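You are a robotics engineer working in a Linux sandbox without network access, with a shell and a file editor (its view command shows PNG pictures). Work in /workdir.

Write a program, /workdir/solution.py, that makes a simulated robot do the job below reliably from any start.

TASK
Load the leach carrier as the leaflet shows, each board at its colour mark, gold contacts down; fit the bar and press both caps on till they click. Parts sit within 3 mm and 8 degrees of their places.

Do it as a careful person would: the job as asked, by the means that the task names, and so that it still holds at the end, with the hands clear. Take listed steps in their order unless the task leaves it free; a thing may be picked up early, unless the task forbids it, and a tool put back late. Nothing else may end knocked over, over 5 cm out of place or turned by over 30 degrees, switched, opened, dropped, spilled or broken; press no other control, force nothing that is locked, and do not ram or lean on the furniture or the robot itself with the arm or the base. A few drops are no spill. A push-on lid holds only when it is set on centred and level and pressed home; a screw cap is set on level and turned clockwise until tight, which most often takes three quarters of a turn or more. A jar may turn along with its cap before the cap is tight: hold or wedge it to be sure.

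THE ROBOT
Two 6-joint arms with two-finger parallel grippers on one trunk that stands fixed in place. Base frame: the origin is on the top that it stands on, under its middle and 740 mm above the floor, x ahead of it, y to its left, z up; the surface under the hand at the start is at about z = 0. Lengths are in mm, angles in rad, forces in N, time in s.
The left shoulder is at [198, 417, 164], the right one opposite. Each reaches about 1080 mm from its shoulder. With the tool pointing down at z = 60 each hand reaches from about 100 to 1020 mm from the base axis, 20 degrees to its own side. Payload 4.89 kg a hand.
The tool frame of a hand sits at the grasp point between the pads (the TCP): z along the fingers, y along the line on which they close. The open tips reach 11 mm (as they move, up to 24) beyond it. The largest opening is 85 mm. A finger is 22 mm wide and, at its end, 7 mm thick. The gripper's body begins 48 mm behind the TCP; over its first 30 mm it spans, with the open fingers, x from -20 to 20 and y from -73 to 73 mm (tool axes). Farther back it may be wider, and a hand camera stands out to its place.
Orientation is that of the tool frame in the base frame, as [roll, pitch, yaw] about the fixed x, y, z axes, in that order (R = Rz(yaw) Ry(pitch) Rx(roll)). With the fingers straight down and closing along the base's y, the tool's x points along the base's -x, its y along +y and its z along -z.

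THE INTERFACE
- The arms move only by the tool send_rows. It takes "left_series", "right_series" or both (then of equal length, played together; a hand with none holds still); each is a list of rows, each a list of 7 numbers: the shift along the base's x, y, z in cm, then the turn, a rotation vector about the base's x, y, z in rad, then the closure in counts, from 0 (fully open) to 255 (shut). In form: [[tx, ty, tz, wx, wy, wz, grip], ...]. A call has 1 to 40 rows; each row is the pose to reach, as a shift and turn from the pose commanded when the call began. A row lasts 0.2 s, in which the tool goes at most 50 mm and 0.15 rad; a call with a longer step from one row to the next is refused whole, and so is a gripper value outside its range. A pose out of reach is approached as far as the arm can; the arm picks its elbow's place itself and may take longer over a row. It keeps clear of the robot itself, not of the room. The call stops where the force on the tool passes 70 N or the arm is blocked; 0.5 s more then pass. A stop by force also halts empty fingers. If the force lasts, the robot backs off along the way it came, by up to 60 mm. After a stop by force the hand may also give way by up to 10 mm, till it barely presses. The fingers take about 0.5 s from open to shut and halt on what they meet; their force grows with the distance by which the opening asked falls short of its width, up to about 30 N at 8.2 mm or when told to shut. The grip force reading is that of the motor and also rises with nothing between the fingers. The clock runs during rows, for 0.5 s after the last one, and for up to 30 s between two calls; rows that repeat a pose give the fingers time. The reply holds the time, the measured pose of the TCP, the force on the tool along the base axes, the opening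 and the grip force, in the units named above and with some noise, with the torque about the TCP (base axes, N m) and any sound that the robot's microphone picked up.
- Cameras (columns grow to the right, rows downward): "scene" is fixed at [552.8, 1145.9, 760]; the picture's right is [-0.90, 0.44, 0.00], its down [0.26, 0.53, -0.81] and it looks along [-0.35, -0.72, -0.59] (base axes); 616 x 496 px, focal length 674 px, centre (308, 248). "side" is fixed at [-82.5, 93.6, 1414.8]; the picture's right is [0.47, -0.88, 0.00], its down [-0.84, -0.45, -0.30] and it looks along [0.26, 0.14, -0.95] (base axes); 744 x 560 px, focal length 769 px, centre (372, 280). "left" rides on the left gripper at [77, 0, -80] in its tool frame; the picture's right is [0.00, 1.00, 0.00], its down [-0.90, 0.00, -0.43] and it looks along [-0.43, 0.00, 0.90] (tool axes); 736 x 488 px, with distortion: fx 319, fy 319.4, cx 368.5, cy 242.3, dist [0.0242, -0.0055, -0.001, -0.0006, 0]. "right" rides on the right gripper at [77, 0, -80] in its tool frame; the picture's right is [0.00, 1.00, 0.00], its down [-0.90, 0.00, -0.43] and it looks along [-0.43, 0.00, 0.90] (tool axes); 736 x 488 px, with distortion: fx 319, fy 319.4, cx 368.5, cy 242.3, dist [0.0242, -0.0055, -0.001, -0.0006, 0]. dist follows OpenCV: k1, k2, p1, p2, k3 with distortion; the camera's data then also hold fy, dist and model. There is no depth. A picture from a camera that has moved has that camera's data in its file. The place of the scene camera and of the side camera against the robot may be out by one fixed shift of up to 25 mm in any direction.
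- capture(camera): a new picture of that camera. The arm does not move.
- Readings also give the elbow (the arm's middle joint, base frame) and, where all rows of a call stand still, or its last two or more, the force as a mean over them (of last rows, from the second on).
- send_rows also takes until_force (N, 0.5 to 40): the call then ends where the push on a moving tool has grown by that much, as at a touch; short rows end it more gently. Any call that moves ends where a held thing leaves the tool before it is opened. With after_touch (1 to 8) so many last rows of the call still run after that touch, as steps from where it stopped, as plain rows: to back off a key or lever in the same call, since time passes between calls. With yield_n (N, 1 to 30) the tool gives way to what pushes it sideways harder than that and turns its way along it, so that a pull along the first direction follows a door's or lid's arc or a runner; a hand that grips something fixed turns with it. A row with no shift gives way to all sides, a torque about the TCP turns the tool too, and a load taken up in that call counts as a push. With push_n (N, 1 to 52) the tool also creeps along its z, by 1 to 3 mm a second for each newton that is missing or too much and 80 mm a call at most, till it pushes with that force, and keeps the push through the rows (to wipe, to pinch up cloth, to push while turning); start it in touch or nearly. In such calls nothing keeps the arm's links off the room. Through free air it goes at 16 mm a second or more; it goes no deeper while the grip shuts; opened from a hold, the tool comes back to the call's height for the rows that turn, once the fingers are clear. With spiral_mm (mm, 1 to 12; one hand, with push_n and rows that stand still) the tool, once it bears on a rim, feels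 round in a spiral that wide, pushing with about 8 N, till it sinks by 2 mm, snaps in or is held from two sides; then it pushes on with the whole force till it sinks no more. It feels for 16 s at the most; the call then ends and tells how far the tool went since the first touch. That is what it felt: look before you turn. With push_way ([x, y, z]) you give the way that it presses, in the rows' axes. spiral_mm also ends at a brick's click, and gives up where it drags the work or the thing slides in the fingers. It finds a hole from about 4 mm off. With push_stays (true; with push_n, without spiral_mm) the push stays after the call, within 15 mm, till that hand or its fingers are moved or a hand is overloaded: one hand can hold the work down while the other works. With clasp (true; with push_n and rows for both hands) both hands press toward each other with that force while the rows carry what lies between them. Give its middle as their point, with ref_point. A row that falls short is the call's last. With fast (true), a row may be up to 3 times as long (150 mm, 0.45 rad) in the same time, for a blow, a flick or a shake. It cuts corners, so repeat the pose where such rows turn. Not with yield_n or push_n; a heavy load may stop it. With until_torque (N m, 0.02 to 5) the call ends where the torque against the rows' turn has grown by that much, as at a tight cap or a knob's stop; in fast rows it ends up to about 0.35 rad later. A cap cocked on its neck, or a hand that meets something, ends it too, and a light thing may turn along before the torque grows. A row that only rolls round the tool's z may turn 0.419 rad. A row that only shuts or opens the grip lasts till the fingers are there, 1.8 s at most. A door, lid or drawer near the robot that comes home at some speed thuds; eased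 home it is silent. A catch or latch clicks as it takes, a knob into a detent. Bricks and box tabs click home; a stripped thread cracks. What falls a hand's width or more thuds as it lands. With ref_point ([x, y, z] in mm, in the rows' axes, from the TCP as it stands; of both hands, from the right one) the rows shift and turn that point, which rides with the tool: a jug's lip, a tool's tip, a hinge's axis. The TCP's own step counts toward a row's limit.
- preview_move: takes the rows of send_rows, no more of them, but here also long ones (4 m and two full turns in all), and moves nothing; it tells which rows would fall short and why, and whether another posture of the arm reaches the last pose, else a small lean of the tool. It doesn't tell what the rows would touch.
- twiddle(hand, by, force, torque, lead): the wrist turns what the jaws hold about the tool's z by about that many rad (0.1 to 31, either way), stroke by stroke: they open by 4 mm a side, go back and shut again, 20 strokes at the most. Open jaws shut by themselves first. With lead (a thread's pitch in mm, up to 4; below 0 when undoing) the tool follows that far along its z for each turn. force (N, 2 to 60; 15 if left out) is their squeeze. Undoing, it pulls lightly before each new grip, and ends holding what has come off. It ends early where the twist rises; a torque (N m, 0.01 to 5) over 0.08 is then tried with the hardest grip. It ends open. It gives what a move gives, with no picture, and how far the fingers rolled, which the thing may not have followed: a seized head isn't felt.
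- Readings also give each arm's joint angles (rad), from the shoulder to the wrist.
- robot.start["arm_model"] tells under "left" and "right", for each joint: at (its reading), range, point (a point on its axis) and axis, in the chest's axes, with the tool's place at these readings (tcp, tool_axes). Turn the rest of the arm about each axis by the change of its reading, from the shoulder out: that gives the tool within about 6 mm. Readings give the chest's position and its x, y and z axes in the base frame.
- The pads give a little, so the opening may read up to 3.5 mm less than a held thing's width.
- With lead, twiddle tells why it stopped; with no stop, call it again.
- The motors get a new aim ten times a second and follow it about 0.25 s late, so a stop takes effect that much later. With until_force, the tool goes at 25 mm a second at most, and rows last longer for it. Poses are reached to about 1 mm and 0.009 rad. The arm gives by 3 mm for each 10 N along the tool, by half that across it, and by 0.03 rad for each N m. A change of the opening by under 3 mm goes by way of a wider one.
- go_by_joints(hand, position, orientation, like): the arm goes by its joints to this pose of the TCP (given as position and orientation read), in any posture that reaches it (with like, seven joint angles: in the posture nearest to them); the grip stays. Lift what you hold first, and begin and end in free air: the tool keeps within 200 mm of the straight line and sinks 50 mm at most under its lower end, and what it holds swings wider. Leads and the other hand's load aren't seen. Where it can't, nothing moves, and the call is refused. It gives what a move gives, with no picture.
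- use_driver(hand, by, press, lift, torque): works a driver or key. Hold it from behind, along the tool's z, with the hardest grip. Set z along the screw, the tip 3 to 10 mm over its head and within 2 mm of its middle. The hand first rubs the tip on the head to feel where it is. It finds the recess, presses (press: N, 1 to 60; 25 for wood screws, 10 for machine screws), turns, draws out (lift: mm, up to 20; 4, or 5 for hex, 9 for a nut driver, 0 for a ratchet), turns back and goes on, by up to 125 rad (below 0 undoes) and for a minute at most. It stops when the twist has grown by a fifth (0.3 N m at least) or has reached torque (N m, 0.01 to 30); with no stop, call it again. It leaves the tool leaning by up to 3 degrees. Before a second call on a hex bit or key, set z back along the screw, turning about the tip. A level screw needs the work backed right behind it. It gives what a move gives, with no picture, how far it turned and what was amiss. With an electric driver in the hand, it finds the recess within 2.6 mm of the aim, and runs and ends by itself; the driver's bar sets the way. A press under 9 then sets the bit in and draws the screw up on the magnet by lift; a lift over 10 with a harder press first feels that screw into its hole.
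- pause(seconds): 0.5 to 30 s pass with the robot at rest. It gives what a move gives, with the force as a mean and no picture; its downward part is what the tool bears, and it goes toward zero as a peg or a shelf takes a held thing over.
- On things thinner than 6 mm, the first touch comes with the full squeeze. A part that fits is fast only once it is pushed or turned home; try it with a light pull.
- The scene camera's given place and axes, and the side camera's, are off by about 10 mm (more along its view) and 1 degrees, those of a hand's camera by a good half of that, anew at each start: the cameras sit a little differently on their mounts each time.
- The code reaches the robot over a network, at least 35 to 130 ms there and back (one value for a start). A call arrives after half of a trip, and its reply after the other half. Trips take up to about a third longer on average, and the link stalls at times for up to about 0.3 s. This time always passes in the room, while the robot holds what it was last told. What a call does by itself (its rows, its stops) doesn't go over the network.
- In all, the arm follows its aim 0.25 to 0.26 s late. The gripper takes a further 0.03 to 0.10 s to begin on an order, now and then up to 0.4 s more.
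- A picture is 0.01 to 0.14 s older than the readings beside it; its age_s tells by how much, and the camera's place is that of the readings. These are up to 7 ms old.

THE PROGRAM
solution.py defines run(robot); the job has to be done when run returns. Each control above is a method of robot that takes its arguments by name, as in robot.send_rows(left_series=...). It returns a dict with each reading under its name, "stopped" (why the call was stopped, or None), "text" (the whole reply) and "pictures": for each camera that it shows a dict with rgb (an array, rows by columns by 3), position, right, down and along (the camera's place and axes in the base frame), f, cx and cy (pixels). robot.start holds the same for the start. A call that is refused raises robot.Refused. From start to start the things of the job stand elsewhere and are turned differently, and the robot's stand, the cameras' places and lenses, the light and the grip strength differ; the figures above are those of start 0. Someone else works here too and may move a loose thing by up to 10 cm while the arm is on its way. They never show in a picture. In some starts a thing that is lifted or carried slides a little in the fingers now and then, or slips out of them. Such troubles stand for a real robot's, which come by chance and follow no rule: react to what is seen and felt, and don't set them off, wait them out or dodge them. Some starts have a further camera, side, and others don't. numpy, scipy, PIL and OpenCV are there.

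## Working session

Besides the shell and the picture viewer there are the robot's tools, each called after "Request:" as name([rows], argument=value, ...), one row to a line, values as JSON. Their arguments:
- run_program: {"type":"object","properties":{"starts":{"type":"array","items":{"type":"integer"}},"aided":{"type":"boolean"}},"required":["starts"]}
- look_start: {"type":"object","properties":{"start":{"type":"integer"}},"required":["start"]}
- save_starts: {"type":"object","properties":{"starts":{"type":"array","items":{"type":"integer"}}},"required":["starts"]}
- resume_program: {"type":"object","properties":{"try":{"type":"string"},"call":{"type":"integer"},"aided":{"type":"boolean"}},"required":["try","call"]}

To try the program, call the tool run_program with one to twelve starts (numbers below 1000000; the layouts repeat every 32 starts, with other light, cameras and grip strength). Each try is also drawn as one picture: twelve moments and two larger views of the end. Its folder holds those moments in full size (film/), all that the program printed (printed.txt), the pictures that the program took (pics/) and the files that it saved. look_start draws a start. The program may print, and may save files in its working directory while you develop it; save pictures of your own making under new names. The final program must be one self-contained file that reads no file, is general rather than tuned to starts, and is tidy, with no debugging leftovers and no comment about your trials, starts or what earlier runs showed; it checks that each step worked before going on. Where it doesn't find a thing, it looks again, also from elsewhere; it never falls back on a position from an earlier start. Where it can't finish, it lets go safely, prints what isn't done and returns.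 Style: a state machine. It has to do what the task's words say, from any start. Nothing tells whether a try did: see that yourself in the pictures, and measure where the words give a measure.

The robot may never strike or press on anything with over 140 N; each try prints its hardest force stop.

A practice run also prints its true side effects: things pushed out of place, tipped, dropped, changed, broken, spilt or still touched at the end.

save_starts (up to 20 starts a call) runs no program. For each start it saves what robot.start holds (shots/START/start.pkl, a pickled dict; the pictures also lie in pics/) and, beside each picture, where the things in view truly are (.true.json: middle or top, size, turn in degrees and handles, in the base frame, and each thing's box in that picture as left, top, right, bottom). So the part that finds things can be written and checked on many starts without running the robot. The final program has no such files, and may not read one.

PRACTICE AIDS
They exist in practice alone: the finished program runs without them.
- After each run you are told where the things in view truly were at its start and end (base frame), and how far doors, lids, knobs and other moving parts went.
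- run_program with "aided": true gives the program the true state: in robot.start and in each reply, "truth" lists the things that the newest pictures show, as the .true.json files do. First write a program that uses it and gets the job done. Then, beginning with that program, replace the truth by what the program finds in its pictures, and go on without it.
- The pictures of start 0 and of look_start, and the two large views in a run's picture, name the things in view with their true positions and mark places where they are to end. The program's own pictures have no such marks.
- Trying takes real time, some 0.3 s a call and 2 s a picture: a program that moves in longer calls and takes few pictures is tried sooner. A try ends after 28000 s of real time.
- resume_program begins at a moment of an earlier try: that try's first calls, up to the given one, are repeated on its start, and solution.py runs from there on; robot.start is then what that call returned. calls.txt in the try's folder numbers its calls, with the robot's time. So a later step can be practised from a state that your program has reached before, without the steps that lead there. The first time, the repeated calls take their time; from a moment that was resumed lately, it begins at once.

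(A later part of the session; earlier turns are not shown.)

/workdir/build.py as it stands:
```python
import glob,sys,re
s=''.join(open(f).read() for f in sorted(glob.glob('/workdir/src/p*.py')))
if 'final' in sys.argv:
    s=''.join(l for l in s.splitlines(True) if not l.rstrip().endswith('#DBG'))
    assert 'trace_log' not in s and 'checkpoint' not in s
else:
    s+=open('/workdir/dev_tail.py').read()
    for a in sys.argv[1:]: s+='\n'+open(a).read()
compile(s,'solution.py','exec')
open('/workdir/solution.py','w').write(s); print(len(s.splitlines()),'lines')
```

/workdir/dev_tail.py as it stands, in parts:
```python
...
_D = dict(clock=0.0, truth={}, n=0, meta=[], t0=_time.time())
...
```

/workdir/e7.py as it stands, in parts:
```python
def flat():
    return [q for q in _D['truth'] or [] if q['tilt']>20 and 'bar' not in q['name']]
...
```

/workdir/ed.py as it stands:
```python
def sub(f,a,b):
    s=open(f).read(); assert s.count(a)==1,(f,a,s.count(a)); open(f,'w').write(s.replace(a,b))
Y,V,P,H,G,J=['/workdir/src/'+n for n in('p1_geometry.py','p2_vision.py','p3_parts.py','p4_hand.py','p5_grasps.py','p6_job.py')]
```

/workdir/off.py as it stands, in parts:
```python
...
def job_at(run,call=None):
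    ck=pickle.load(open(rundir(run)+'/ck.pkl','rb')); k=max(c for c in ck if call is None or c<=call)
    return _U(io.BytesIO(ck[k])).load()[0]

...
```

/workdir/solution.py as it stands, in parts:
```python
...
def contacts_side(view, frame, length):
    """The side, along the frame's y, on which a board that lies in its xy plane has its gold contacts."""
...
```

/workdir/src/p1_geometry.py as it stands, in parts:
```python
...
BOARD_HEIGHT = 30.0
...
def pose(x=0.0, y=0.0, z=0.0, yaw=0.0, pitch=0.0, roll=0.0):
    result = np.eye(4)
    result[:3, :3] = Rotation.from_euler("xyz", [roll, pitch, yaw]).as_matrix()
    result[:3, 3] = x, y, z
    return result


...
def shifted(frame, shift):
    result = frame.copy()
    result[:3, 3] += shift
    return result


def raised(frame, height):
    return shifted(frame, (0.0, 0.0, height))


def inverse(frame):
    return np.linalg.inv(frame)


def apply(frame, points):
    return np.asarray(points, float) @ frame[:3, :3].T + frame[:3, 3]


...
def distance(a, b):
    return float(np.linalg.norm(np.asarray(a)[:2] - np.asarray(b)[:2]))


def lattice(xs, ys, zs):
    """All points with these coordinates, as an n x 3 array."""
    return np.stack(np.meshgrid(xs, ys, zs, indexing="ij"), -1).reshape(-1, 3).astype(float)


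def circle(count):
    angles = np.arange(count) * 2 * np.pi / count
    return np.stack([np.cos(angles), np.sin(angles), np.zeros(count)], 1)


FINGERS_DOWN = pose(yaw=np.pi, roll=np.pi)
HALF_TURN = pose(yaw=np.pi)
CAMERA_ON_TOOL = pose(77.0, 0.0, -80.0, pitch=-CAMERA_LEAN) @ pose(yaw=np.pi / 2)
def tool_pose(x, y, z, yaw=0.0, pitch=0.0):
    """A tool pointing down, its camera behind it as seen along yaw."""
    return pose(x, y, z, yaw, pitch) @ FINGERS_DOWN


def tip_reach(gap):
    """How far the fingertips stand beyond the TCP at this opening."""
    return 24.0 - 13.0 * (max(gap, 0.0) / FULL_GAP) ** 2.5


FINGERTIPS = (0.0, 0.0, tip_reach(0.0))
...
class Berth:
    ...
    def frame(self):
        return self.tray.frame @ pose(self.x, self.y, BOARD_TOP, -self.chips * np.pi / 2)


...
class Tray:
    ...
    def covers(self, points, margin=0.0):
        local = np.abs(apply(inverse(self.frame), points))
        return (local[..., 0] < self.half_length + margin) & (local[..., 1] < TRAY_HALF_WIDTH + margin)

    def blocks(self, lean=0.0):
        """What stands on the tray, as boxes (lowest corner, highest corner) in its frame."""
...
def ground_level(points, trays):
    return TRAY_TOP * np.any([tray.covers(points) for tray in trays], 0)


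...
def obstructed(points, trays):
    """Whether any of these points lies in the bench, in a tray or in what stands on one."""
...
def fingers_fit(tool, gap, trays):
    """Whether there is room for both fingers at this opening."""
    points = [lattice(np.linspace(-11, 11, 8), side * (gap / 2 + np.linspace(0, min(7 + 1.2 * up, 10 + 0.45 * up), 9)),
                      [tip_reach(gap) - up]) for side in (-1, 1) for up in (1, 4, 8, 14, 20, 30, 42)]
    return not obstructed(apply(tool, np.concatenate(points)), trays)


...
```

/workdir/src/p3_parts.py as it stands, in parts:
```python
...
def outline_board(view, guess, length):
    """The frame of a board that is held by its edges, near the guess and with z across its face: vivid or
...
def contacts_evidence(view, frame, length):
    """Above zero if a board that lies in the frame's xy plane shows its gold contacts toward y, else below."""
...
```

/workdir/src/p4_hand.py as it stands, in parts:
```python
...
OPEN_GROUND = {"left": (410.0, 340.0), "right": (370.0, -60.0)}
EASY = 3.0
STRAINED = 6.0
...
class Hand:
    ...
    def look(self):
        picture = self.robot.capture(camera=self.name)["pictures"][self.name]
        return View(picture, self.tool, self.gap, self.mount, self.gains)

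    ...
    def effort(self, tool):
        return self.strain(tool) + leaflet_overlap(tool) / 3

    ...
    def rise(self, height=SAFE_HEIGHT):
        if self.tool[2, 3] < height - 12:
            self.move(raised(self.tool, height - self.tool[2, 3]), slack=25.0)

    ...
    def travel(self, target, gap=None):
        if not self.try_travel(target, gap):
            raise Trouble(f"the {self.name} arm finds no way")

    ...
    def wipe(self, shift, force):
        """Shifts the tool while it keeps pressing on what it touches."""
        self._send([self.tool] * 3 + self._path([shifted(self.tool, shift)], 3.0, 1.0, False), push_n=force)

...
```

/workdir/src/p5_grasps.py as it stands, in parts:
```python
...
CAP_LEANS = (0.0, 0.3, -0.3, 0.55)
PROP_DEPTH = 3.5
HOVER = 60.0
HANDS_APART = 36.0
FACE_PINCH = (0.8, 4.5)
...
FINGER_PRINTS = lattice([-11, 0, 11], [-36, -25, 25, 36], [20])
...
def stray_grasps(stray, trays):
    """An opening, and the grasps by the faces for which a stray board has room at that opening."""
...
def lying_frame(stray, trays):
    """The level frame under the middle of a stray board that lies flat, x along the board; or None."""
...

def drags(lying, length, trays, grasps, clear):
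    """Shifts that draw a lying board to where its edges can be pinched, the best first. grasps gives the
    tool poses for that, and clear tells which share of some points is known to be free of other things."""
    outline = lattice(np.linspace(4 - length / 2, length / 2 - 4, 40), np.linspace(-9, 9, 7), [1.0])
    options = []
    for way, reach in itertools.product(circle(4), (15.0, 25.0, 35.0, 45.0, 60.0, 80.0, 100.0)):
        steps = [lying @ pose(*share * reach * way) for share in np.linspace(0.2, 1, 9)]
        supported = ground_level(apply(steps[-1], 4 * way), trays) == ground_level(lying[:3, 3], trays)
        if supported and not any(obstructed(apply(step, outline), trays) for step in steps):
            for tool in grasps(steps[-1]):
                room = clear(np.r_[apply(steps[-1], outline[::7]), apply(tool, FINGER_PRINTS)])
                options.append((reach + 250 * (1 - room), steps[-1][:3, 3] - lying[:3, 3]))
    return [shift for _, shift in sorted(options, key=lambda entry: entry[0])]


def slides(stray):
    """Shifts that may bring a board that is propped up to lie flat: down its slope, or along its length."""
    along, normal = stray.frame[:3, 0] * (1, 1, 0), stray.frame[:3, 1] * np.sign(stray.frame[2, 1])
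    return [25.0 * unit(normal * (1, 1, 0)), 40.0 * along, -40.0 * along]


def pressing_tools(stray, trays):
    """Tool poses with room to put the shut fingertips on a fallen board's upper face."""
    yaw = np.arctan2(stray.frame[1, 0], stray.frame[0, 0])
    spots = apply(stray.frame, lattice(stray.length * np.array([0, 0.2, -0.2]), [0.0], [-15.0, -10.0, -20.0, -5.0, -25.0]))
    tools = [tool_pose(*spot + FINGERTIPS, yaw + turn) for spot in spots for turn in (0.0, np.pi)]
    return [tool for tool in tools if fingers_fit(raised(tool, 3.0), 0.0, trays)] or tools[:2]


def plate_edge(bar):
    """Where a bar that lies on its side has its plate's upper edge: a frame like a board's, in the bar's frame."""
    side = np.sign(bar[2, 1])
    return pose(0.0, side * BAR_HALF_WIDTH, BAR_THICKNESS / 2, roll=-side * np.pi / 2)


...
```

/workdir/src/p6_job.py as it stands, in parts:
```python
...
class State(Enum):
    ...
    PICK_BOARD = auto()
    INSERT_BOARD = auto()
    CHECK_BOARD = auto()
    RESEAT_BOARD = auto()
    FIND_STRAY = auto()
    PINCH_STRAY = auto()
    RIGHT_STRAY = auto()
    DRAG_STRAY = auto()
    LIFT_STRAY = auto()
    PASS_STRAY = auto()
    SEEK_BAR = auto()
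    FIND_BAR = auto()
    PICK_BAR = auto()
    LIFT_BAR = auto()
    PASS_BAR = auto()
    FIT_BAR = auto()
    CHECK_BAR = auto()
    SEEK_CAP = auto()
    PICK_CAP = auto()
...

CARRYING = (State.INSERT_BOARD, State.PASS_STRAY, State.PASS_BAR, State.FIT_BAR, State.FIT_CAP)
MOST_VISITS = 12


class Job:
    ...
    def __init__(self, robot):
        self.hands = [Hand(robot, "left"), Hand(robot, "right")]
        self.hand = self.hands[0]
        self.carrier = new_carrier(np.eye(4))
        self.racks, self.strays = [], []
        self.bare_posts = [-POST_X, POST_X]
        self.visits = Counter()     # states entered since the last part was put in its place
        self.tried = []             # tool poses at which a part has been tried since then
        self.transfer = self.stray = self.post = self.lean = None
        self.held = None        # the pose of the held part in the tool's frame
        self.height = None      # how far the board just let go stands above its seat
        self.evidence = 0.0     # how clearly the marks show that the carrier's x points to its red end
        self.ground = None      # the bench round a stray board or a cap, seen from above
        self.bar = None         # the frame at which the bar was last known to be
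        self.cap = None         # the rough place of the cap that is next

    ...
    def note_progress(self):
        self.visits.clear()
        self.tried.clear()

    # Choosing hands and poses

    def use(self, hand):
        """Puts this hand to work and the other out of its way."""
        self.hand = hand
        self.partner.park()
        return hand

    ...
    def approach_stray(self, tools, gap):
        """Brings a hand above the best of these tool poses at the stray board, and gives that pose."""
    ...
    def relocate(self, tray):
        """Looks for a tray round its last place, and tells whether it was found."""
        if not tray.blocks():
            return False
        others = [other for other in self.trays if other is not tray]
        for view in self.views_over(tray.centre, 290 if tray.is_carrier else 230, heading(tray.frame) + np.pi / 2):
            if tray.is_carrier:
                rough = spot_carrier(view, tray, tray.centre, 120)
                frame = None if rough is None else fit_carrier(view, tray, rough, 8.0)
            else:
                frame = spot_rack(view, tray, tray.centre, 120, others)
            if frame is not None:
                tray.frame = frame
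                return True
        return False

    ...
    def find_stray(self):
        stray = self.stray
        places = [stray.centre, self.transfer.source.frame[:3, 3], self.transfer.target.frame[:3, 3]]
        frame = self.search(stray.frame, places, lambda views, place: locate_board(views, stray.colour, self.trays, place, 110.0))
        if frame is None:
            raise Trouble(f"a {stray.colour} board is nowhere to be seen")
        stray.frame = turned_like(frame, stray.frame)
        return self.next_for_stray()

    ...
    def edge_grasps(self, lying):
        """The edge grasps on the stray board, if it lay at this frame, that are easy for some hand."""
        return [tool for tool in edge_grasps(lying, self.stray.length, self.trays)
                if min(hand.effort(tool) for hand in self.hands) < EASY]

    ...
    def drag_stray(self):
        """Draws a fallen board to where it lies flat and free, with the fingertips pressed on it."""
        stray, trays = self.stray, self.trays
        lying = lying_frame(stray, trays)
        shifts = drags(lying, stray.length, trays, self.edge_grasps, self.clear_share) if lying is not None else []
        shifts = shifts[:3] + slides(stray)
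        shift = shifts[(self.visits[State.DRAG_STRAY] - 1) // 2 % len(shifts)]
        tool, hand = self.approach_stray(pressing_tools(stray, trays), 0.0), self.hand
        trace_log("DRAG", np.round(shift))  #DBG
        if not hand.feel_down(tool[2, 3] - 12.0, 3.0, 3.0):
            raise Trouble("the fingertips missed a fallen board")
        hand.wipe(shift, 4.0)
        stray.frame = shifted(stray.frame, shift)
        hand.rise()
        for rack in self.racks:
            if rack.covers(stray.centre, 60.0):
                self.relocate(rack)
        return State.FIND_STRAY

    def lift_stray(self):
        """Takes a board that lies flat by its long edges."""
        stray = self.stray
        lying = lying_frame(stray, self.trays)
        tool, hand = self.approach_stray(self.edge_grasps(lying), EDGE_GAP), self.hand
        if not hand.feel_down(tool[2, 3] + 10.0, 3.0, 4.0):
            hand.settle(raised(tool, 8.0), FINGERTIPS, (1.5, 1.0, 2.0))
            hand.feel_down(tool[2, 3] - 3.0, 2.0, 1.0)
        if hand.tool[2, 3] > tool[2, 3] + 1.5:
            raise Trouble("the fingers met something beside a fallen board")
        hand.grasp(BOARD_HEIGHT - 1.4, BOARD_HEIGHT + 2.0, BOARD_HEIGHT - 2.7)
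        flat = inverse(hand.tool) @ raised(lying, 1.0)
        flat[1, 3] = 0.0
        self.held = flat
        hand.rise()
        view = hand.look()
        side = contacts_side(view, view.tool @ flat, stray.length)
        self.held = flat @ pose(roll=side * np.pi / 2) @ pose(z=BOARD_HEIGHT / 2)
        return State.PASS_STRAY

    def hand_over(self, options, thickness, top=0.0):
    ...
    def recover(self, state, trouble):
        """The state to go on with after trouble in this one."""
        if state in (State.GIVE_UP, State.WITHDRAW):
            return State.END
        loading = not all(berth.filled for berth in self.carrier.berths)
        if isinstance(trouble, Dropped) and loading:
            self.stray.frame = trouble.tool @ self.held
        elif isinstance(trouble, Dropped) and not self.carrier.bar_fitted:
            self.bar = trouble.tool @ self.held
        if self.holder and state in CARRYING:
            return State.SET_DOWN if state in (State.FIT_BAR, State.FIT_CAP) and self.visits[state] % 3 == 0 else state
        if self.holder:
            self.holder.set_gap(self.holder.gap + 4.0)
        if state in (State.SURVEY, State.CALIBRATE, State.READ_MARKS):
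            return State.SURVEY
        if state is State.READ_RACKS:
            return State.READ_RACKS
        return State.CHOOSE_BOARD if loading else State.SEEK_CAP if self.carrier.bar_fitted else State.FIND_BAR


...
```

```bash
cd /workdir && python3 - <<'EOF'
from ed import *
sub(Y,'''    """Whether there is room for both fingers at this opening."""
    points = [lattice(np.linspace(-11, 11, 8), side * (gap / 2 + np.linspace(0, min(7 + 1.2 * up, 10 + 0.45 * up), 9)),
                      [tip_reach(gap) - up]) for side in (-1, 1) for up in (1, 4, 8, 14, 20, 30, 42)]
    return''','''    """Whether there is room for both fingers at this opening, with nothing in the way between them."""
    points = []
    for up in (1, 4, 8, 14, 20, 30, 42):
        half = gap / 2 + min(7 + 1.2 * up, 10 + 0.45 * up)
        points.append(lattice(np.linspace(-11, 11, 8), np.linspace(-half, half, 2 + int(half)), [tip_reach(gap) - up]))
    return''')
sub(Y,'''FINGERS_DOWN = pose(yaw=np.pi, roll=np.pi)
''','''BOARD_FACE = pose(z=-BOARD_HEIGHT / 2, roll=-np.pi / 2)     # in a board's frame: its middle, y toward its contacts
FINGERS_DOWN = pose(yaw=np.pi, roll=np.pi)
''')
s=open(G).read()
a=s.index('def drags('); b=s.index('def slides(')
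s=s[:a]+'''def drags(lying, length, trays, grasps, clear):
    """Shifts that draw a lying board to where its edges can be pinched, the best first. grasps gives the
    tool poses for that, and clear tells which share of some points is known to be free of other things."""
    outline = lattice(np.linspace(4 - length / 2, length / 2 - 4, 40), np.linspace(-9, 9, 7), [1.0])
    level, best = ground_level(lying[:3, 3], trays), []
    for way in circle(4):
        options, tools = [], []
        for reach in np.arange(8.0, 130.0, 4.0):
            moved = lying @ pose(*reach * way)
            if ground_level(apply(moved, 5 * way), trays) != level or obstructed(apply(moved, outline), trays):
                break
            barely, tools = not tools, grasps(moved)
            for tool in tools:
                room = clear(np.r_[apply(moved, outline[::7]), apply(tool, FINGER_PRINTS)])
                options.append((reach + 250 * (1 - room) + 30 * barely, moved[:3, 3] - lying[:3, 3]))
        best += sorted(options, key=lambda entry: entry[0])[:1]
    return [shift for _, shift in sorted(best, key=lambda entry: entry[0])]


'''+s[b:]
a=s.index('def pressing_tools('); b=s.index('def plate_edge(')
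s=s[:a]+'''def pressing_tools(stray, shift, trays):
    """Tool poses with room to put the shut fingertips on a fallen board's upper face and make this shift."""
    yaw = np.arctan2(stray.frame[1, 0], stray.frame[0, 0])
    xs, zs = stray.length * np.array([0.0, 0.2, -0.2]), [-15.0, -10.0, -20.0, -5.0, -25.0]
    tools = [tool_pose(*spot + FINGERTIPS, yaw + quarter * np.pi / 2)
             for spot in apply(stray.frame, lattice(xs, [0.0], zs)) for quarter in range(4)]
    at_start = [tool for tool in tools if fingers_fit(raised(tool, 3.0), 0.0, trays)]
    all_the_way = [tool for tool in at_start if fingers_fit(raised(shifted(tool, shift), 3.0), 0.0, trays)]
    return all_the_way or at_start or tools[:4]


'''+s[b:]
open(G,'w').write(s)

sub(J,'''    LIFT_STRAY = auto()
''','''    LIFT_STRAY = auto()
    INSPECT_STRAY = auto()
''')
sub(J,'''CARRYING = (State.INSERT_BOARD, State.PASS_STRAY, State.PASS_BAR, State.FIT_BAR, State.FIT_CAP)
MOST_VISITS = 12
''','''# The state in which to try again with a part that is still held after trouble.
RETRY = {State.INSERT_BOARD: State.INSERT_BOARD, State.INSPECT_STRAY: State.INSPECT_STRAY,
         State.PASS_STRAY: State.INSPECT_STRAY, State.PASS_BAR: State.PASS_BAR, State.FIT_BAR: State.FIT_BAR,
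         State.FIT_CAP: State.FIT_CAP}
MOST_VISITS = 20
''')
sub(J,'''        if self.holder and state in CARRYING:
            return State.SET_DOWN if state in (State.FIT_BAR, State.FIT_CAP) and self.visits[state] % 3 == 0 else state
''','''        if self.holder and state in RETRY:
            stuck = state in (State.FIT_BAR, State.FIT_CAP) and self.visits[state] % 3 == 0
            return State.SET_DOWN if stuck else RETRY[state]
''')
sub(J,'''        self.tried = []             # tool poses at which a part has been tried since then
''','''        self.tried = []             # tool poses at which a part has been tried since then
        self.dragged = []           # places from which a board has been dragged since then
''')
sub(J,'''        self.tried.clear()
''','''        self.tried.clear()
        self.dragged.clear()
''')
sub(J,'''        if not tray.blocks():
            return False
        others''','''        others''')
sub(J,'''        stray = self.stray
        places = [stray.centre,''','''        stray = self.stray
        for tray in self.trays:
            if tray.is_carrier or tray.covers(stray.centre, 60.0):
                self.relocate(tray)
        places = [stray.centre,''')
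sub(J,'''        shifts = shifts[:3] + slides(stray)
        shift = shifts[(self.visits[State.DRAG_STRAY] - 1) // 2 % len(shifts)]
        tool, hand = self.approach_stray(pressing_tools(stray, trays), 0.0), self.hand
''','''        shifts += slides(stray)
        shift = shifts[sum(distance(place, stray.centre) < 5.0 for place in self.dragged) % len(shifts)]
        self.dragged.append(stray.centre)
        tool, hand = self.approach_stray(pressing_tools(stray, shift, trays), 0.0), self.hand
''')
sub(J,'''        hand.wipe(shift, 4.0)
        stray.frame = shifted(stray.frame, shift)
        hand.rise()
        for rack in self.racks:
            if rack.covers(stray.centre, 60.0):
                self.relocate(rack)
        return''','''        hand.wipe(DRAG_SLIP * shift, 4.0)
        stray.frame = shifted(stray.frame, shift)
        hand.rise()
        return''')
sub(G,'''PROP_DEPTH = 3.5
''','''PROP_DEPTH = 3.5
DRAG_SLIP = 1.2
''')
sub(J,'''        flat = inverse(hand.tool) @ raised(lying, 1.0)
        flat[1, 3] = 0.0
        self.held = flat
        hand.rise()
        view = hand.look()
        side = contacts_side(view, view.tool @ flat, stray.length)
        self.held = flat @ pose(roll=side * np.pi / 2) @ pose(z=BOARD_HEIGHT / 2)
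        return State.PASS_STRAY
''','''        face = inverse(hand.tool) @ raised(lying, 1.0)
        face[1, 3] = 0.0
        self.held = face @ inverse(BOARD_FACE)
        hand.rise()
        return State.INSPECT_STRAY

    def inspect_stray(self):
        """Sees how a board lies between the fingers, and which of its edges has the contacts."""
        hand, stray, attempt = self.use(self.holder), self.stray, self.visits[State.INSPECT_STRAY]
        view = hand.look()
        face = outline_board(view, view.tool @ self.held @ BOARD_FACE, stray.length)
        evidence = 1.0 if stray.colour == "yellow" else contacts_evidence(view, face, stray.length)
        if abs(evidence) < 0.18:
            hand.travel(tool_pose(*OPEN_GROUND[hand.name], 160.0, 0.3 * (attempt % 5 - 2), 0.25 * (attempt % 3)))
            return State.INSPECT_STRAY
        self.held = inverse(view.tool) @ face @ pose(roll=np.pi * (evidence < 0)) @ inverse(BOARD_FACE)
        return State.PASS_STRAY
''')
sub(J,'''        return [tool for tool in edge_grasps(lying, self.stray.length, self.trays)
                if min(hand.effort(tool) for hand in self.hands) < EASY]''','''        limit = min(EASY + 0.5 * len(self.dragged), STRAINED)
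        return [tool for tool in edge_grasps(lying, self.stray.length, self.trays)
                if min(hand.effort(tool) for hand in self.hands) < limit]''')
EOF
export OMP_NUM_THREADS=1 OPENBLAS_NUM_THREADS=1; cat > t30.py <<'EOF'
exec(open('off.py').read())
for run,call in (('43:27',861),('43:27',899),('43:30',244),('43:30',263),('43:30',282),('43:30',339),('43:30',435),('43:21',261),('43:21',837),('43:21',745),('43:7',700)):
    j=job_at(run,call); j.dragged=[]; s=j.stray; ly=lying_frame(s,j.trays); t=time.time()
    if ly is None: print(run,call,stray_grasps(s,j.trays)[0],[(c,g[:3,3].round()) for c,g in stray_grasps(s,j.trays)[1][:1]]); continue
    D=drags(ly,s.length,j.trays,j.edge_grasps,j.clear_share)
    print(run,call,len(j.edge_grasps(ly)),[(ly[:3,:3].T@d).round() for d in D],len(pressing_tools(s,D[0],j.trays)) if D else None,round(time.time()-t,1))
EOF
python3 t30.py
```

```text
Traceback (most recent call last):
  File "/workdir/t30.py", line 5, in <module>
    D=drags(ly,s.length,j.trays,j.edge_grasps,j.clear_share)
  File "/workdir/src/p5_grasps.py", line 131, in drags
    room = clear(np.r_[apply(moved, outline[::7]), apply(tool, FINGER_PRINTS)])
  File "/workdir/src/p6_job.py", line 504, in clear_share
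    return np.mean(own | (ground_level(points, self.trays) > 0) | (self.ground.pick(self.ground.bareness(), points) > 0))
                                                                                    ~~~~~~~~~~~~~~~~~~~~^^
  File "/workdir/src/p2_vision.py", line 200, in bareness
    level = self.rgb.max(2)
            ^^^^^^^^
AttributeError: 'TopView' object has no attribute 'rgb'
```

```bash
cd /workdir && export OMP_NUM_THREADS=1 OPENBLAS_NUM_THREADS=1; sed -i 's/j.clear_share)/lambda p:1)/' t30.py; python3 t30.py | sed 's/array//g'
```

```text
43:27 861 0 [([-0., 28.,  0.]), ([-44.,   0.,   0.])] 30 0.4
43:27 899 0 [([ 0., 12.,  0.]), ([-32.,  -0.,   0.])] 60 0.5
43:30 244 0 [([-24.,  -0.,   0.])] 42 0.2
43:30 263 0 [([-24.,   0.,   0.])] 54 0.2
43:30 282 0 [([-24.,  -0.,   0.])] 44 0.2
43:30 339 0 [([-24.,   0.,   0.])] 30 0.2
43:30 435 0 [([-0., 24.,  0.]), ([-124.,   -0.,    0.])] 46 0.4
43:21 261 0 [([-28.,  -0.,   0.])] 54 0.2
43:21 837 0 [([ 0., 16.,  0.]), ([88., -0.,  0.]), ([-100.,    0.,    0.])] 58 0.5
43:21 745 14.0 [(0.0, ([-0., -0., 14.]))]
43:7 700 6.5 []
```

```bash
cd /workdir && cat > m1.py <<'EOF'
MODES=[None]*3+['way','drop','drop','way','drop','way','drop','way','drop','way','drop']+[None]*9; SEED=2
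_D['cap']=1900
EOF
python3 build.py e6.py m1.py
```

```text
2539 lines
```

Request:
run_program(starts=[7,27,30,21,5,16], aided=true)

```text
start 7: the program ran to its end; ended at 897 s after 630 calls; force stops 0; side effects: none; picture: runs/044_start7/film.png
truly, at the start (base frame, mm): leach carrier middle [252.0, 116.0, 29.0], turned -64.0 degrees; green desktop board middle [363.0, 439.0, 23.0], turned 4.0 degrees; green desktop board middle [369.0, 352.0, 23.0], turned 4.0 degrees; green desktop board middle [357.0, -125.0, 23.0], turned 20.0 degrees; yellow divider middle [368.0, 373.0, 23.0], turned 4.0 degrees; blue laptop board middle [329.0, 415.0, 23.0], turned 4.0 degrees; blue laptop board middle [401.0, 420.0, 23.0], turned 4.0 degrees; blue laptop board middle [315.0, -116.0, 23.0], turned 20.0 degrees; blue laptop board middle [383.0, -92.0, 23.0], turned 20.0 degrees; blue laptop board middle [345.0, -199.0, 23.0], turned 20.0 degrees; blue laptop board middle [413.0, -175.0, 23.0], turned 20.0 degrees; yellow divider middle [364.0, -146.0, 23.0], turned 20.0 degrees; red desktop board middle [362.0, 461.0, 23.0], turned 4.0 degrees; red desktop board middle [366.0, 395.0, 23.0], turned 4.0 degrees; red desktop board middle [372.0, -166.0, 23.0], turned 20.0 degrees; grey clamp bar middle [437.0, 166.0, 24.0], turned -86.0 degrees
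truly, at the end (base frame, mm): leach carrier middle [252.0, 116.0, 29.0], turned -64.0 degrees; green desktop board middle [217.0, 189.0, 23.0], turned 26.0 degrees; green desktop board middle [226.0, 170.0, 23.0], turned 26.0 degrees; green desktop board middle [208.0, 206.0, 23.0], turned 27.0 degrees; yellow divider middle [235.0, 154.0, 23.0], turned 26.0 degrees; blue laptop board middle [284.0, 133.0, 23.0], turned 26.0 degrees; blue laptop board middle [275.0, 151.0, 23.0], turned 26.0 degrees; blue laptop board middle [211.0, 118.0, 23.0], turned 26.0 degrees; blue laptop board middle [293.0, 115.0, 23.0], turned 27.0 degrees; blue laptop board middle [220.0, 100.0, 23.0], turned -153.0 degrees; blue laptop board middle [228.0, 82.0, 23.0], turned -154.0 degrees; yellow divider middle [269.0, 81.0, 23.0], turned 26.0 degrees; red desktop board middle [279.0, 62.0, 23.0], turned 26.0 degrees; red desktop board middle [288.0, 44.0, 23.0], turned 26.0 degrees; red desktop board middle [297.0, 27.0, 23.0], turned 27.0 degrees; grey clamp bar middle [252.0, 116.0, 63.0], turned -64.0 degrees
INSERT_BOARD: a part slipped out of the fingers
PICK_BOARD: a part slipped out of the fingers
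The carrier is loaded and closed.
calls 630 pics 94 real 596

start 27: the program ran to its end; ended at 1473 s after 992 calls; force stops 0; side effects: none; picture: runs/044_start27/film.png
truly, at the start (base frame, mm): leach carrier middle [236.0, 138.0, 29.0], turned -157.0 degrees; green desktop board middle [398.0, 407.0, 23.0], turned -24.0 degrees; green desktop board middle [362.0, 327.0, 23.0], turned -24.0 degrees; green desktop board middle [278.0, -140.0, 23.0], turned 30.0 degrees; yellow divider middle [371.0, 347.0, 23.0], turned -24.0 degrees; blue laptop board middle [357.0, 402.0, 23.0], turned -24.0 degrees; blue laptop board middle [422.0, 372.0, 23.0], turned -24.0 degrees; blue laptop board middle [236.0, -139.0, 23.0], turned 30.0 degrees; blue laptop board middle [298.0, -104.0, 23.0], turned 30.0 degrees; blue laptop board middle [279.0, -216.0, 23.0], turned 30.0 degrees; blue laptop board middle [342.0, -180.0, 23.0], turned 30.0 degrees; yellow divider middle [289.0, -160.0, 23.0], turned 30.0 degrees; red desktop board middle [408.0, 427.0, 23.0], turned -24.0 degrees; red desktop board middle [380.0, 367.0, 23.0], turned -24.0 degrees; red desktop board middle [300.0, -179.0, 23.0], turned 30.0 degrees; grey clamp bar middle [463.0, 120.0, 24.0], turned -90.0 degrees
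truly, at the end (base frame, mm): leach carrier middle [237.0, 138.0, 29.0], turned -157.0 degrees; green desktop board middle [292.0, 162.0, 23.0], turned -67.0 degrees; green desktop board middle [311.0, 168.0, 23.0], turned -67.0 degrees; green desktop board middle [328.0, 177.0, 23.0], turned -67.0 degrees; yellow divider middle [199.0, 122.0, 23.0], turned 113.0 degrees; blue laptop board middle [241.0, 179.0, 23.0], turned -67.0 degrees; blue laptop board middle [222.0, 171.0, 23.0], turned -67.0 degrees; blue laptop board middle [269.0, 113.0, 23.0], turned -67.0 degrees; blue laptop board middle [232.0, 97.0, 23.0], turned -67.0 degrees; blue laptop board middle [204.0, 164.0, 23.0], turned -67.0 degrees; blue laptop board middle [251.0, 104.0, 23.0], turned -67.0 degrees; yellow divider middle [275.0, 153.0, 23.0], turned -67.0 degrees; red desktop board middle [164.0, 107.0, 23.0], turned -67.0 degrees; red desktop board middle [181.0, 115.0, 23.0], turned -67.0 degrees; red desktop board middle [144.0, 99.0, 23.0], turned -67.0 degrees; grey clamp bar middle [237.0, 138.0, 63.0], turned 23.0 degrees
PICK_BOARD: a part slipped out of the fingers
PICK_BOARD: a part slipped out of the fingers
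PICK_BOARD: a part slipped out of the fingers
RIGHT_STRAY: the fingers missed a part
PICK_BOARD: a part slipped out of the fingers
PICK_BOARD: a part slipped out of the fingers
PICK_BOARD: a part slipped out of the fingers
PICK_BOARD: a part slipped out of the fingers
PICK_BOARD: the fingers met something on their way to a part
The carrier is loaded and closed.
calls 992 pics 161 real 938

start 30: the program ran to its end; ended at 720 s after 441 calls; force stops 0; side effects: none; picture: runs/044_start30/film.png
truly, at the start (base frame, mm): leach carrier middle [218.0, 181.0, 29.0], turned 24.0 degrees; green desktop board middle [318.0, 432.0, 23.0], turned 8.0 degrees; green desktop board middle [330.0, 345.0, 23.0], turned 8.0 degrees; green desktop board middle [320.0, -48.0, 23.0], turned -7.0 degrees; yellow divider middle [327.0, 367.0, 23.0], turned 8.0 degrees; blue laptop board middle [286.0, 406.0, 23.0], turned 8.0 degrees; blue laptop board middle [357.0, 415.0, 23.0], turned 8.0 degrees; blue laptop board middle [287.0, -22.0, 23.0], turned -7.0 degrees; blue laptop board middle [359.0, -30.0, 23.0], turned -7.0 degrees; blue laptop board middle [277.0, -109.0, 23.0], turned -7.0 degrees; blue laptop board middle [349.0, -118.0, 23.0], turned -7.0 degrees; yellow divider middle [318.0, -70.0, 23.0], turned -7.0 degrees; red desktop board middle [315.0, 454.0, 23.0], turned 8.0 degrees; red desktop board middle [324.0, 389.0, 23.0], turned 8.0 degrees; red desktop board middle [315.0, -92.0, 23.0], turned -7.0 degrees; grey clamp bar middle [442.0, 117.0, 24.0], turned -85.0 degrees
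truly, at the end (base frame, mm): leach carrier middle [218.0, 181.0, 29.0], turned 24.0 degrees; green desktop board middle [164.0, 157.0, 23.0], turned 114.0 degrees; green desktop board middle [127.0, 141.0, 23.0], turned 114.0 degrees; green desktop board middle [144.0, 149.0, 23.0], turned 114.0 degrees; yellow divider middle [256.0, 198.0, 23.0], turned 114.0 degrees; blue laptop board middle [261.0, 127.0, 18.0], turned 117.0 degrees; blue laptop board middle [185.0, 207.0, 23.0], turned 114.0 degrees; blue laptop board middle [287.0, -20.0, 23.0], turned -6.0 degrees; blue laptop board middle [359.0, -28.0, 23.0], turned -6.0 degrees; blue laptop board middle [278.0, -107.0, 23.0], turned -6.0 degrees; blue laptop board middle [349.0, -115.0, 23.0], turned -6.0 degrees; yellow divider middle [180.0, 166.0, 23.0], turned -66.0 degrees; red desktop board middle [314.0, 455.0, 23.0], turned 8.0 degrees; red desktop board middle [324.0, 389.0, 23.0], turned 8.0 degrees; red desktop board middle [316.0, -89.0, 23.0], turned -6.0 degrees; grey clamp bar middle [442.0, 117.0, 24.0], turned -85.0 degrees
PICK_BOARD: a part slipped out of the fingers
PICK_BOARD: a part slipped out of the fingers
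PICK_BOARD: a part slipped out of the fingers
PICK_BOARD: a part slipped out of the fingers
PASS_STRAY: the hands cannot meet
PASS_STRAY: the hands cannot meet
PASS_STRAY: the hands cannot meet
PASS_STRAY: the hands cannot meet
PASS_STRAY: the hands cannot meet
PASS_STRAY: the hands cannot meet
PASS_STRAY: the hands cannot meet
PASS_STRAY: the hands cannot meet
PASS_STRAY: the hands cannot meet
PASS_STRAY: the hands cannot meet
PASS_STRAY: the hands cannot meet
PASS_STRAY: the hands cannot meet
PASS_STRAY: the hands cannot meet
PASS_STRAY: the hands cannot meet
PASS_STRAY: the hands cannot meet
PASS_STRAY: the hands cannot meet
PASS_STRAY: the hands cannot meet
PASS_STRAY: the hands cannot meet
PASS_STRAY: the hands cannot meet
PASS_STRAY: the hands cannot meet
Not done: 5 blue board(s), 3 red board(s), the bar, 2 cap(s)
calls 441 pics 88 real 467

start 21: the program ran to its end; ended at 2661 s after 1720 calls; force stops 0; side effects: none; picture: runs/044_start21/film.png
truly, at the start (base frame, mm): leach carrier middle [291.0, 137.0, 29.0], turned -88.0 degrees; green desktop board middle [351.0, 438.0, 23.0], turned 0.0 degrees; green desktop board middle [351.0, 350.0, 23.0], turned 0.0 degrees; green desktop board middle [275.0, -128.0, 23.0], turned 20.0 degrees; yellow divider middle [351.0, 372.0, 23.0], turned 0.0 degrees; blue laptop board middle [315.0, 416.0, 23.0], turned 0.0 degrees; blue laptop board middle [387.0, 416.0, 23.0], turned 0.0 degrees; blue laptop board middle [234.0, -119.0, 23.0], turned 20.0 degrees; blue laptop board middle [302.0, -95.0, 23.0], turned 20.0 degrees; blue laptop board middle [264.0, -202.0, 23.0], turned 20.0 degrees; blue laptop board middle [332.0, -178.0, 23.0], turned 20.0 degrees; yellow divider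 middle [283.0, -149.0, 23.0], turned 20.0 degrees; red desktop board middle [351.0, 460.0, 23.0], turned 0.0 degrees; red desktop board middle [351.0, 394.0, 23.0], turned 0.0 degrees; red desktop board middle [290.0, -169.0, 23.0], turned 20.0 degrees; grey clamp bar middle [449.0, 169.0, 24.0], turned 76.0 degrees
truly, at the end (base frame, mm): leach carrier middle [291.0, 137.0, 29.0], turned -87.0 degrees; green desktop board middle [287.0, 217.0, 23.0], turned 3.0 degrees; green desktop board middle [289.0, 197.0, 23.0], turned 2.0 degrees; green desktop board middle [286.0, 238.0, 23.0], turned 3.0 degrees; yellow divider middle [289.0, 179.0, 23.0], turned 3.0 degrees; blue laptop board middle [327.0, 239.0, 32.0], turned 3.0 degrees; blue laptop board middle [325.0, 159.0, 23.0], turned 3.0 degrees; blue laptop board middle [234.0, -119.0, 23.0], turned 20.0 degrees; blue laptop board middle [302.0, -95.0, 23.0], turned 20.0 degrees; blue laptop board middle [264.0, -202.0, 23.0], turned 20.0 degrees; blue laptop board middle [331.0, -178.0, 23.0], turned 20.0 degrees; yellow divider middle [292.0, 97.0, 23.0], turned 3.0 degrees; red desktop board middle [350.0, 462.0, 23.0], turned -1.0 degrees; red desktop board middle [350.0, 396.0, 23.0], turned 0.0 degrees; red desktop board middle [290.0, -169.0, 23.0], turned 20.0 degrees; grey clamp bar middle [449.0, 169.0, 24.0], turned 76.0 degrees
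PICK_BOARD: a part slipped out of the fingers
PICK_BOARD: a part slipped out of the fingers
PICK_BOARD: a part slipped out of the fingers
PICK_BOARD: a part slipped out of the fingers
FIND_STRAY: a blue board is nowhere to be seen
FIND_STRAY: a blue board is nowhere to be seen
FIND_STRAY: a blue board is nowhere to be seen
FIND_STRAY: a blue board is nowhere to be seen
FIND_STRAY: a blue board is nowhere to be seen
FIND_STRAY: row 1 steps farther than a row can; nothing moved
FIND_STRAY: a blue board is nowhere to be seen
FIND_STRAY: a blue board is nowhere to be seen
FIND_STRAY: a blue board is nowhere to be seen
FIND_STRAY: a blue board is nowhere to be seen
FIND_STRAY: a blue board is nowhere to be seen
FIND_STRAY: a blue board is nowhere to be seen
FIND_STRAY: row 1 steps farther than a row can; nothing moved
FIND_STRAY: a blue board is nowhere to be seen
FIND_STRAY: row 1 steps farther than a row can; nothing moved
FIND_STRAY: a blue board is nowhere to be seen
FIND_STRAY: a blue board is nowhere to be seen
FIND_STRAY: a blue board is nowhere to be seen
FIND_STRAY: a blue board is nowhere to be seen
FIND_STRAY: a blue board is nowhere to be seen
Not done: 5 blue board(s), 3 red board(s), the bar, 2 cap(s)
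calls 1720 pics 469 real 1692

start 5: the program ran to its end; ended at 1241 s after 765 calls; force stops 0; side effects: none; picture: runs/044_start5/film.png
truly, at the start (base frame, mm): leach carrier middle [193.0, 133.0, 29.0], turned -176.0 degrees; green desktop board middle [389.0, 363.0, 23.0], turned -25.0 degrees; green desktop board middle [352.0, 284.0, 23.0], turned -25.0 degrees; green desktop board middle [355.0, -33.0, 23.0], turned -5.0 degrees; yellow divider middle [361.0, 304.0, 23.0], turned -25.0 degrees; blue laptop board middle [347.0, 359.0, 23.0], turned -25.0 degrees; blue laptop board middle [412.0, 328.0, 23.0], turned -25.0 degrees; blue laptop board middle [321.0, -8.0, 23.0], turned -5.0 degrees; blue laptop board middle [393.0, -14.0, 23.0], turned -5.0 degrees; blue laptop board middle [314.0, -96.0, 23.0], turned -5.0 degrees; blue laptop board middle [386.0, -102.0, 23.0], turned -5.0 degrees; yellow divider middle [353.0, -55.0, 23.0], turned -5.0 degrees; red desktop board middle [398.0, 383.0, 23.0], turned -25.0 degrees; red desktop board middle [370.0, 323.0, 23.0], turned -25.0 degrees; red desktop board middle [352.0, -77.0, 23.0], turned -5.0 degrees; grey clamp bar middle [492.0, 59.0, 24.0], turned 82.0 degrees
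truly, at the end (base frame, mm): leach carrier middle [163.0, 131.0, 29.0], turned -175.0 degrees; green desktop board middle [222.0, 137.0, 23.0], turned -85.0 degrees; green desktop board middle [244.0, 139.0, 23.0], turned -85.0 degrees; green desktop board middle [263.0, 139.0, 23.0], turned -85.0 degrees; yellow divider middle [204.0, 134.0, 23.0], turned 95.0 degrees; blue laptop board middle [180.0, 168.0, 23.0], turned -85.0 degrees; blue laptop board middle [250.0, 146.0, 40.0], turned -172.0 degrees; blue laptop board middle [321.0, -9.0, 23.0], turned -5.0 degrees; blue laptop board middle [393.0, -15.0, 23.0], turned -5.0 degrees; blue laptop board middle [314.0, -97.0, 23.0], turned -5.0 degrees; blue laptop board middle [385.0, -103.0, 23.0], turned -5.0 degrees; yellow divider middle [123.0, 126.0, 23.0], turned 95.0 degrees; red desktop board middle [401.0, 388.0, 23.0], turned -25.0 degrees; red desktop board middle [372.0, 327.0, 23.0], turned -25.0 degrees; red desktop board middle [351.0, -78.0, 23.0], turned -5.0 degrees; grey clamp bar middle [492.0, 59.0, 24.0], turned 82.0 degrees
PICK_BOARD: a part slipped out of the fingers
PICK_BOARD: a part slipped out of the fingers
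PICK_BOARD: a part slipped out of the fingers
RESEAT_BOARD: the fingers missed a part
PICK_BOARD: a part slipped out of the fingers
LIFT_STRAY: a part slipped out of the fingers
PASS_STRAY: the hands cannot meet
PASS_STRAY: the hands cannot meet
PASS_STRAY: the hands cannot meet
PASS_STRAY: the hands cannot meet
PASS_STRAY: the hands cannot meet
PASS_STRAY: the hands cannot meet
PASS_STRAY: the hands cannot meet
PASS_STRAY: the hands cannot meet
PASS_STRAY: the hands cannot meet
PASS_STRAY: the hands cannot meet
PASS_STRAY: the hands cannot meet
PASS_STRAY: the hands cannot meet
PASS_STRAY: the hands cannot meet
PASS_STRAY: the hands cannot meet
PASS_STRAY: the hands cannot meet
PASS_STRAY: the hands cannot meet
PASS_STRAY: the hands cannot meet
PASS_STRAY: the hands cannot meet
PASS_STRAY: the hands cannot meet
PASS_STRAY: the hands cannot meet
Not done: 5 blue board(s), 3 red board(s), the bar, 2 cap(s)
calls 765 pics 155 real 802

start 16: the program ran to its end; ended at 1427 s after 967 calls; force stops 0; side effects: none; picture: runs/044_start16/film.png
truly, at the start (base frame, mm): leach carrier middle [225.0, 114.0, 29.0], turned -78.0 degrees; green desktop board middle [349.0, 430.0, 23.0], turned 3.0 degrees; green desktop board middle [353.0, 342.0, 23.0], turned 3.0 degrees; green desktop board middle [323.0, -130.0, 23.0], turned 0.0 degrees; yellow divider middle [352.0, 364.0, 23.0], turned 3.0 degrees; blue laptop board middle [314.0, 406.0, 23.0], turned 3.0 degrees; blue laptop board middle [386.0, 410.0, 23.0], turned 3.0 degrees; blue laptop board middle [287.0, -108.0, 23.0], turned 0.0 degrees; blue laptop board middle [359.0, -108.0, 23.0], turned 0.0 degrees; blue laptop board middle [287.0, -196.0, 23.0], turned 0.0 degrees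; blue laptop board middle [359.0, -196.0, 23.0], turned 0.0 degrees; yellow divider middle [323.0, -152.0, 23.0], turned 0.0 degrees; red desktop board middle [348.0, 452.0, 23.0], turned 3.0 degrees; red desktop board middle [351.0, 386.0, 23.0], turned 3.0 degrees; red desktop board middle [323.0, -174.0, 23.0], turned 0.0 degrees; grey clamp bar middle [426.0, 124.0, 24.0], turned -87.0 degrees
truly, at the end (base frame, mm): leach carrier middle [225.0, 114.0, 29.0], turned -78.0 degrees; green desktop board middle [209.0, 193.0, 23.0], turned 12.0 degrees; green desktop board middle [213.0, 173.0, 23.0], turned 12.0 degrees; green desktop board middle [205.0, 212.0, 23.0], turned 12.0 degrees; yellow divider middle [216.0, 154.0, 23.0], turned 12.0 degrees; blue laptop board middle [257.0, 141.0, 23.0], turned 12.0 degrees; blue laptop board middle [264.0, 102.0, 23.0], turned 12.0 degrees; blue laptop board middle [193.0, 87.0, 23.0], turned 12.0 degrees; blue laptop board middle [261.0, 121.0, 23.0], turned 12.0 degrees; blue laptop board middle [190.0, 107.0, 23.0], turned 12.0 degrees; blue laptop board middle [185.0, 127.0, 23.0], turned 12.0 degrees; yellow divider middle [233.0, 76.0, 23.0], turned 12.0 degrees; red desktop board middle [245.0, 16.0, 23.0], turned 12.0 degrees; red desktop board middle [241.0, 34.0, 23.0], turned 12.0 degrees; red desktop board middle [236.0, 55.0, 23.0], turned 12.0 degrees; grey clamp bar middle [226.0, 113.0, 63.0], turned -78.0 degrees
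PICK_BOARD: a part slipped out of the fingers
PICK_BOARD: a part slipped out of the fingers
PICK_BOARD: a part slipped out of the fingers
PICK_BOARD: a part slipped out of the fingers
PICK_BOARD: a part slipped out of the fingers
PICK_BOARD: a part slipped out of the fingers
PICK_BOARD: a part slipped out of the fingers
PICK_BOARD: a part slipped out of the fingers
PICK_BOARD: a part slipped out of the fingers
PICK_BOARD: a part slipped out of the fingers
PICK_BOARD: a part slipped out of the fingers
The carrier is loaded and closed.
calls 967 pics 151 real 907
```

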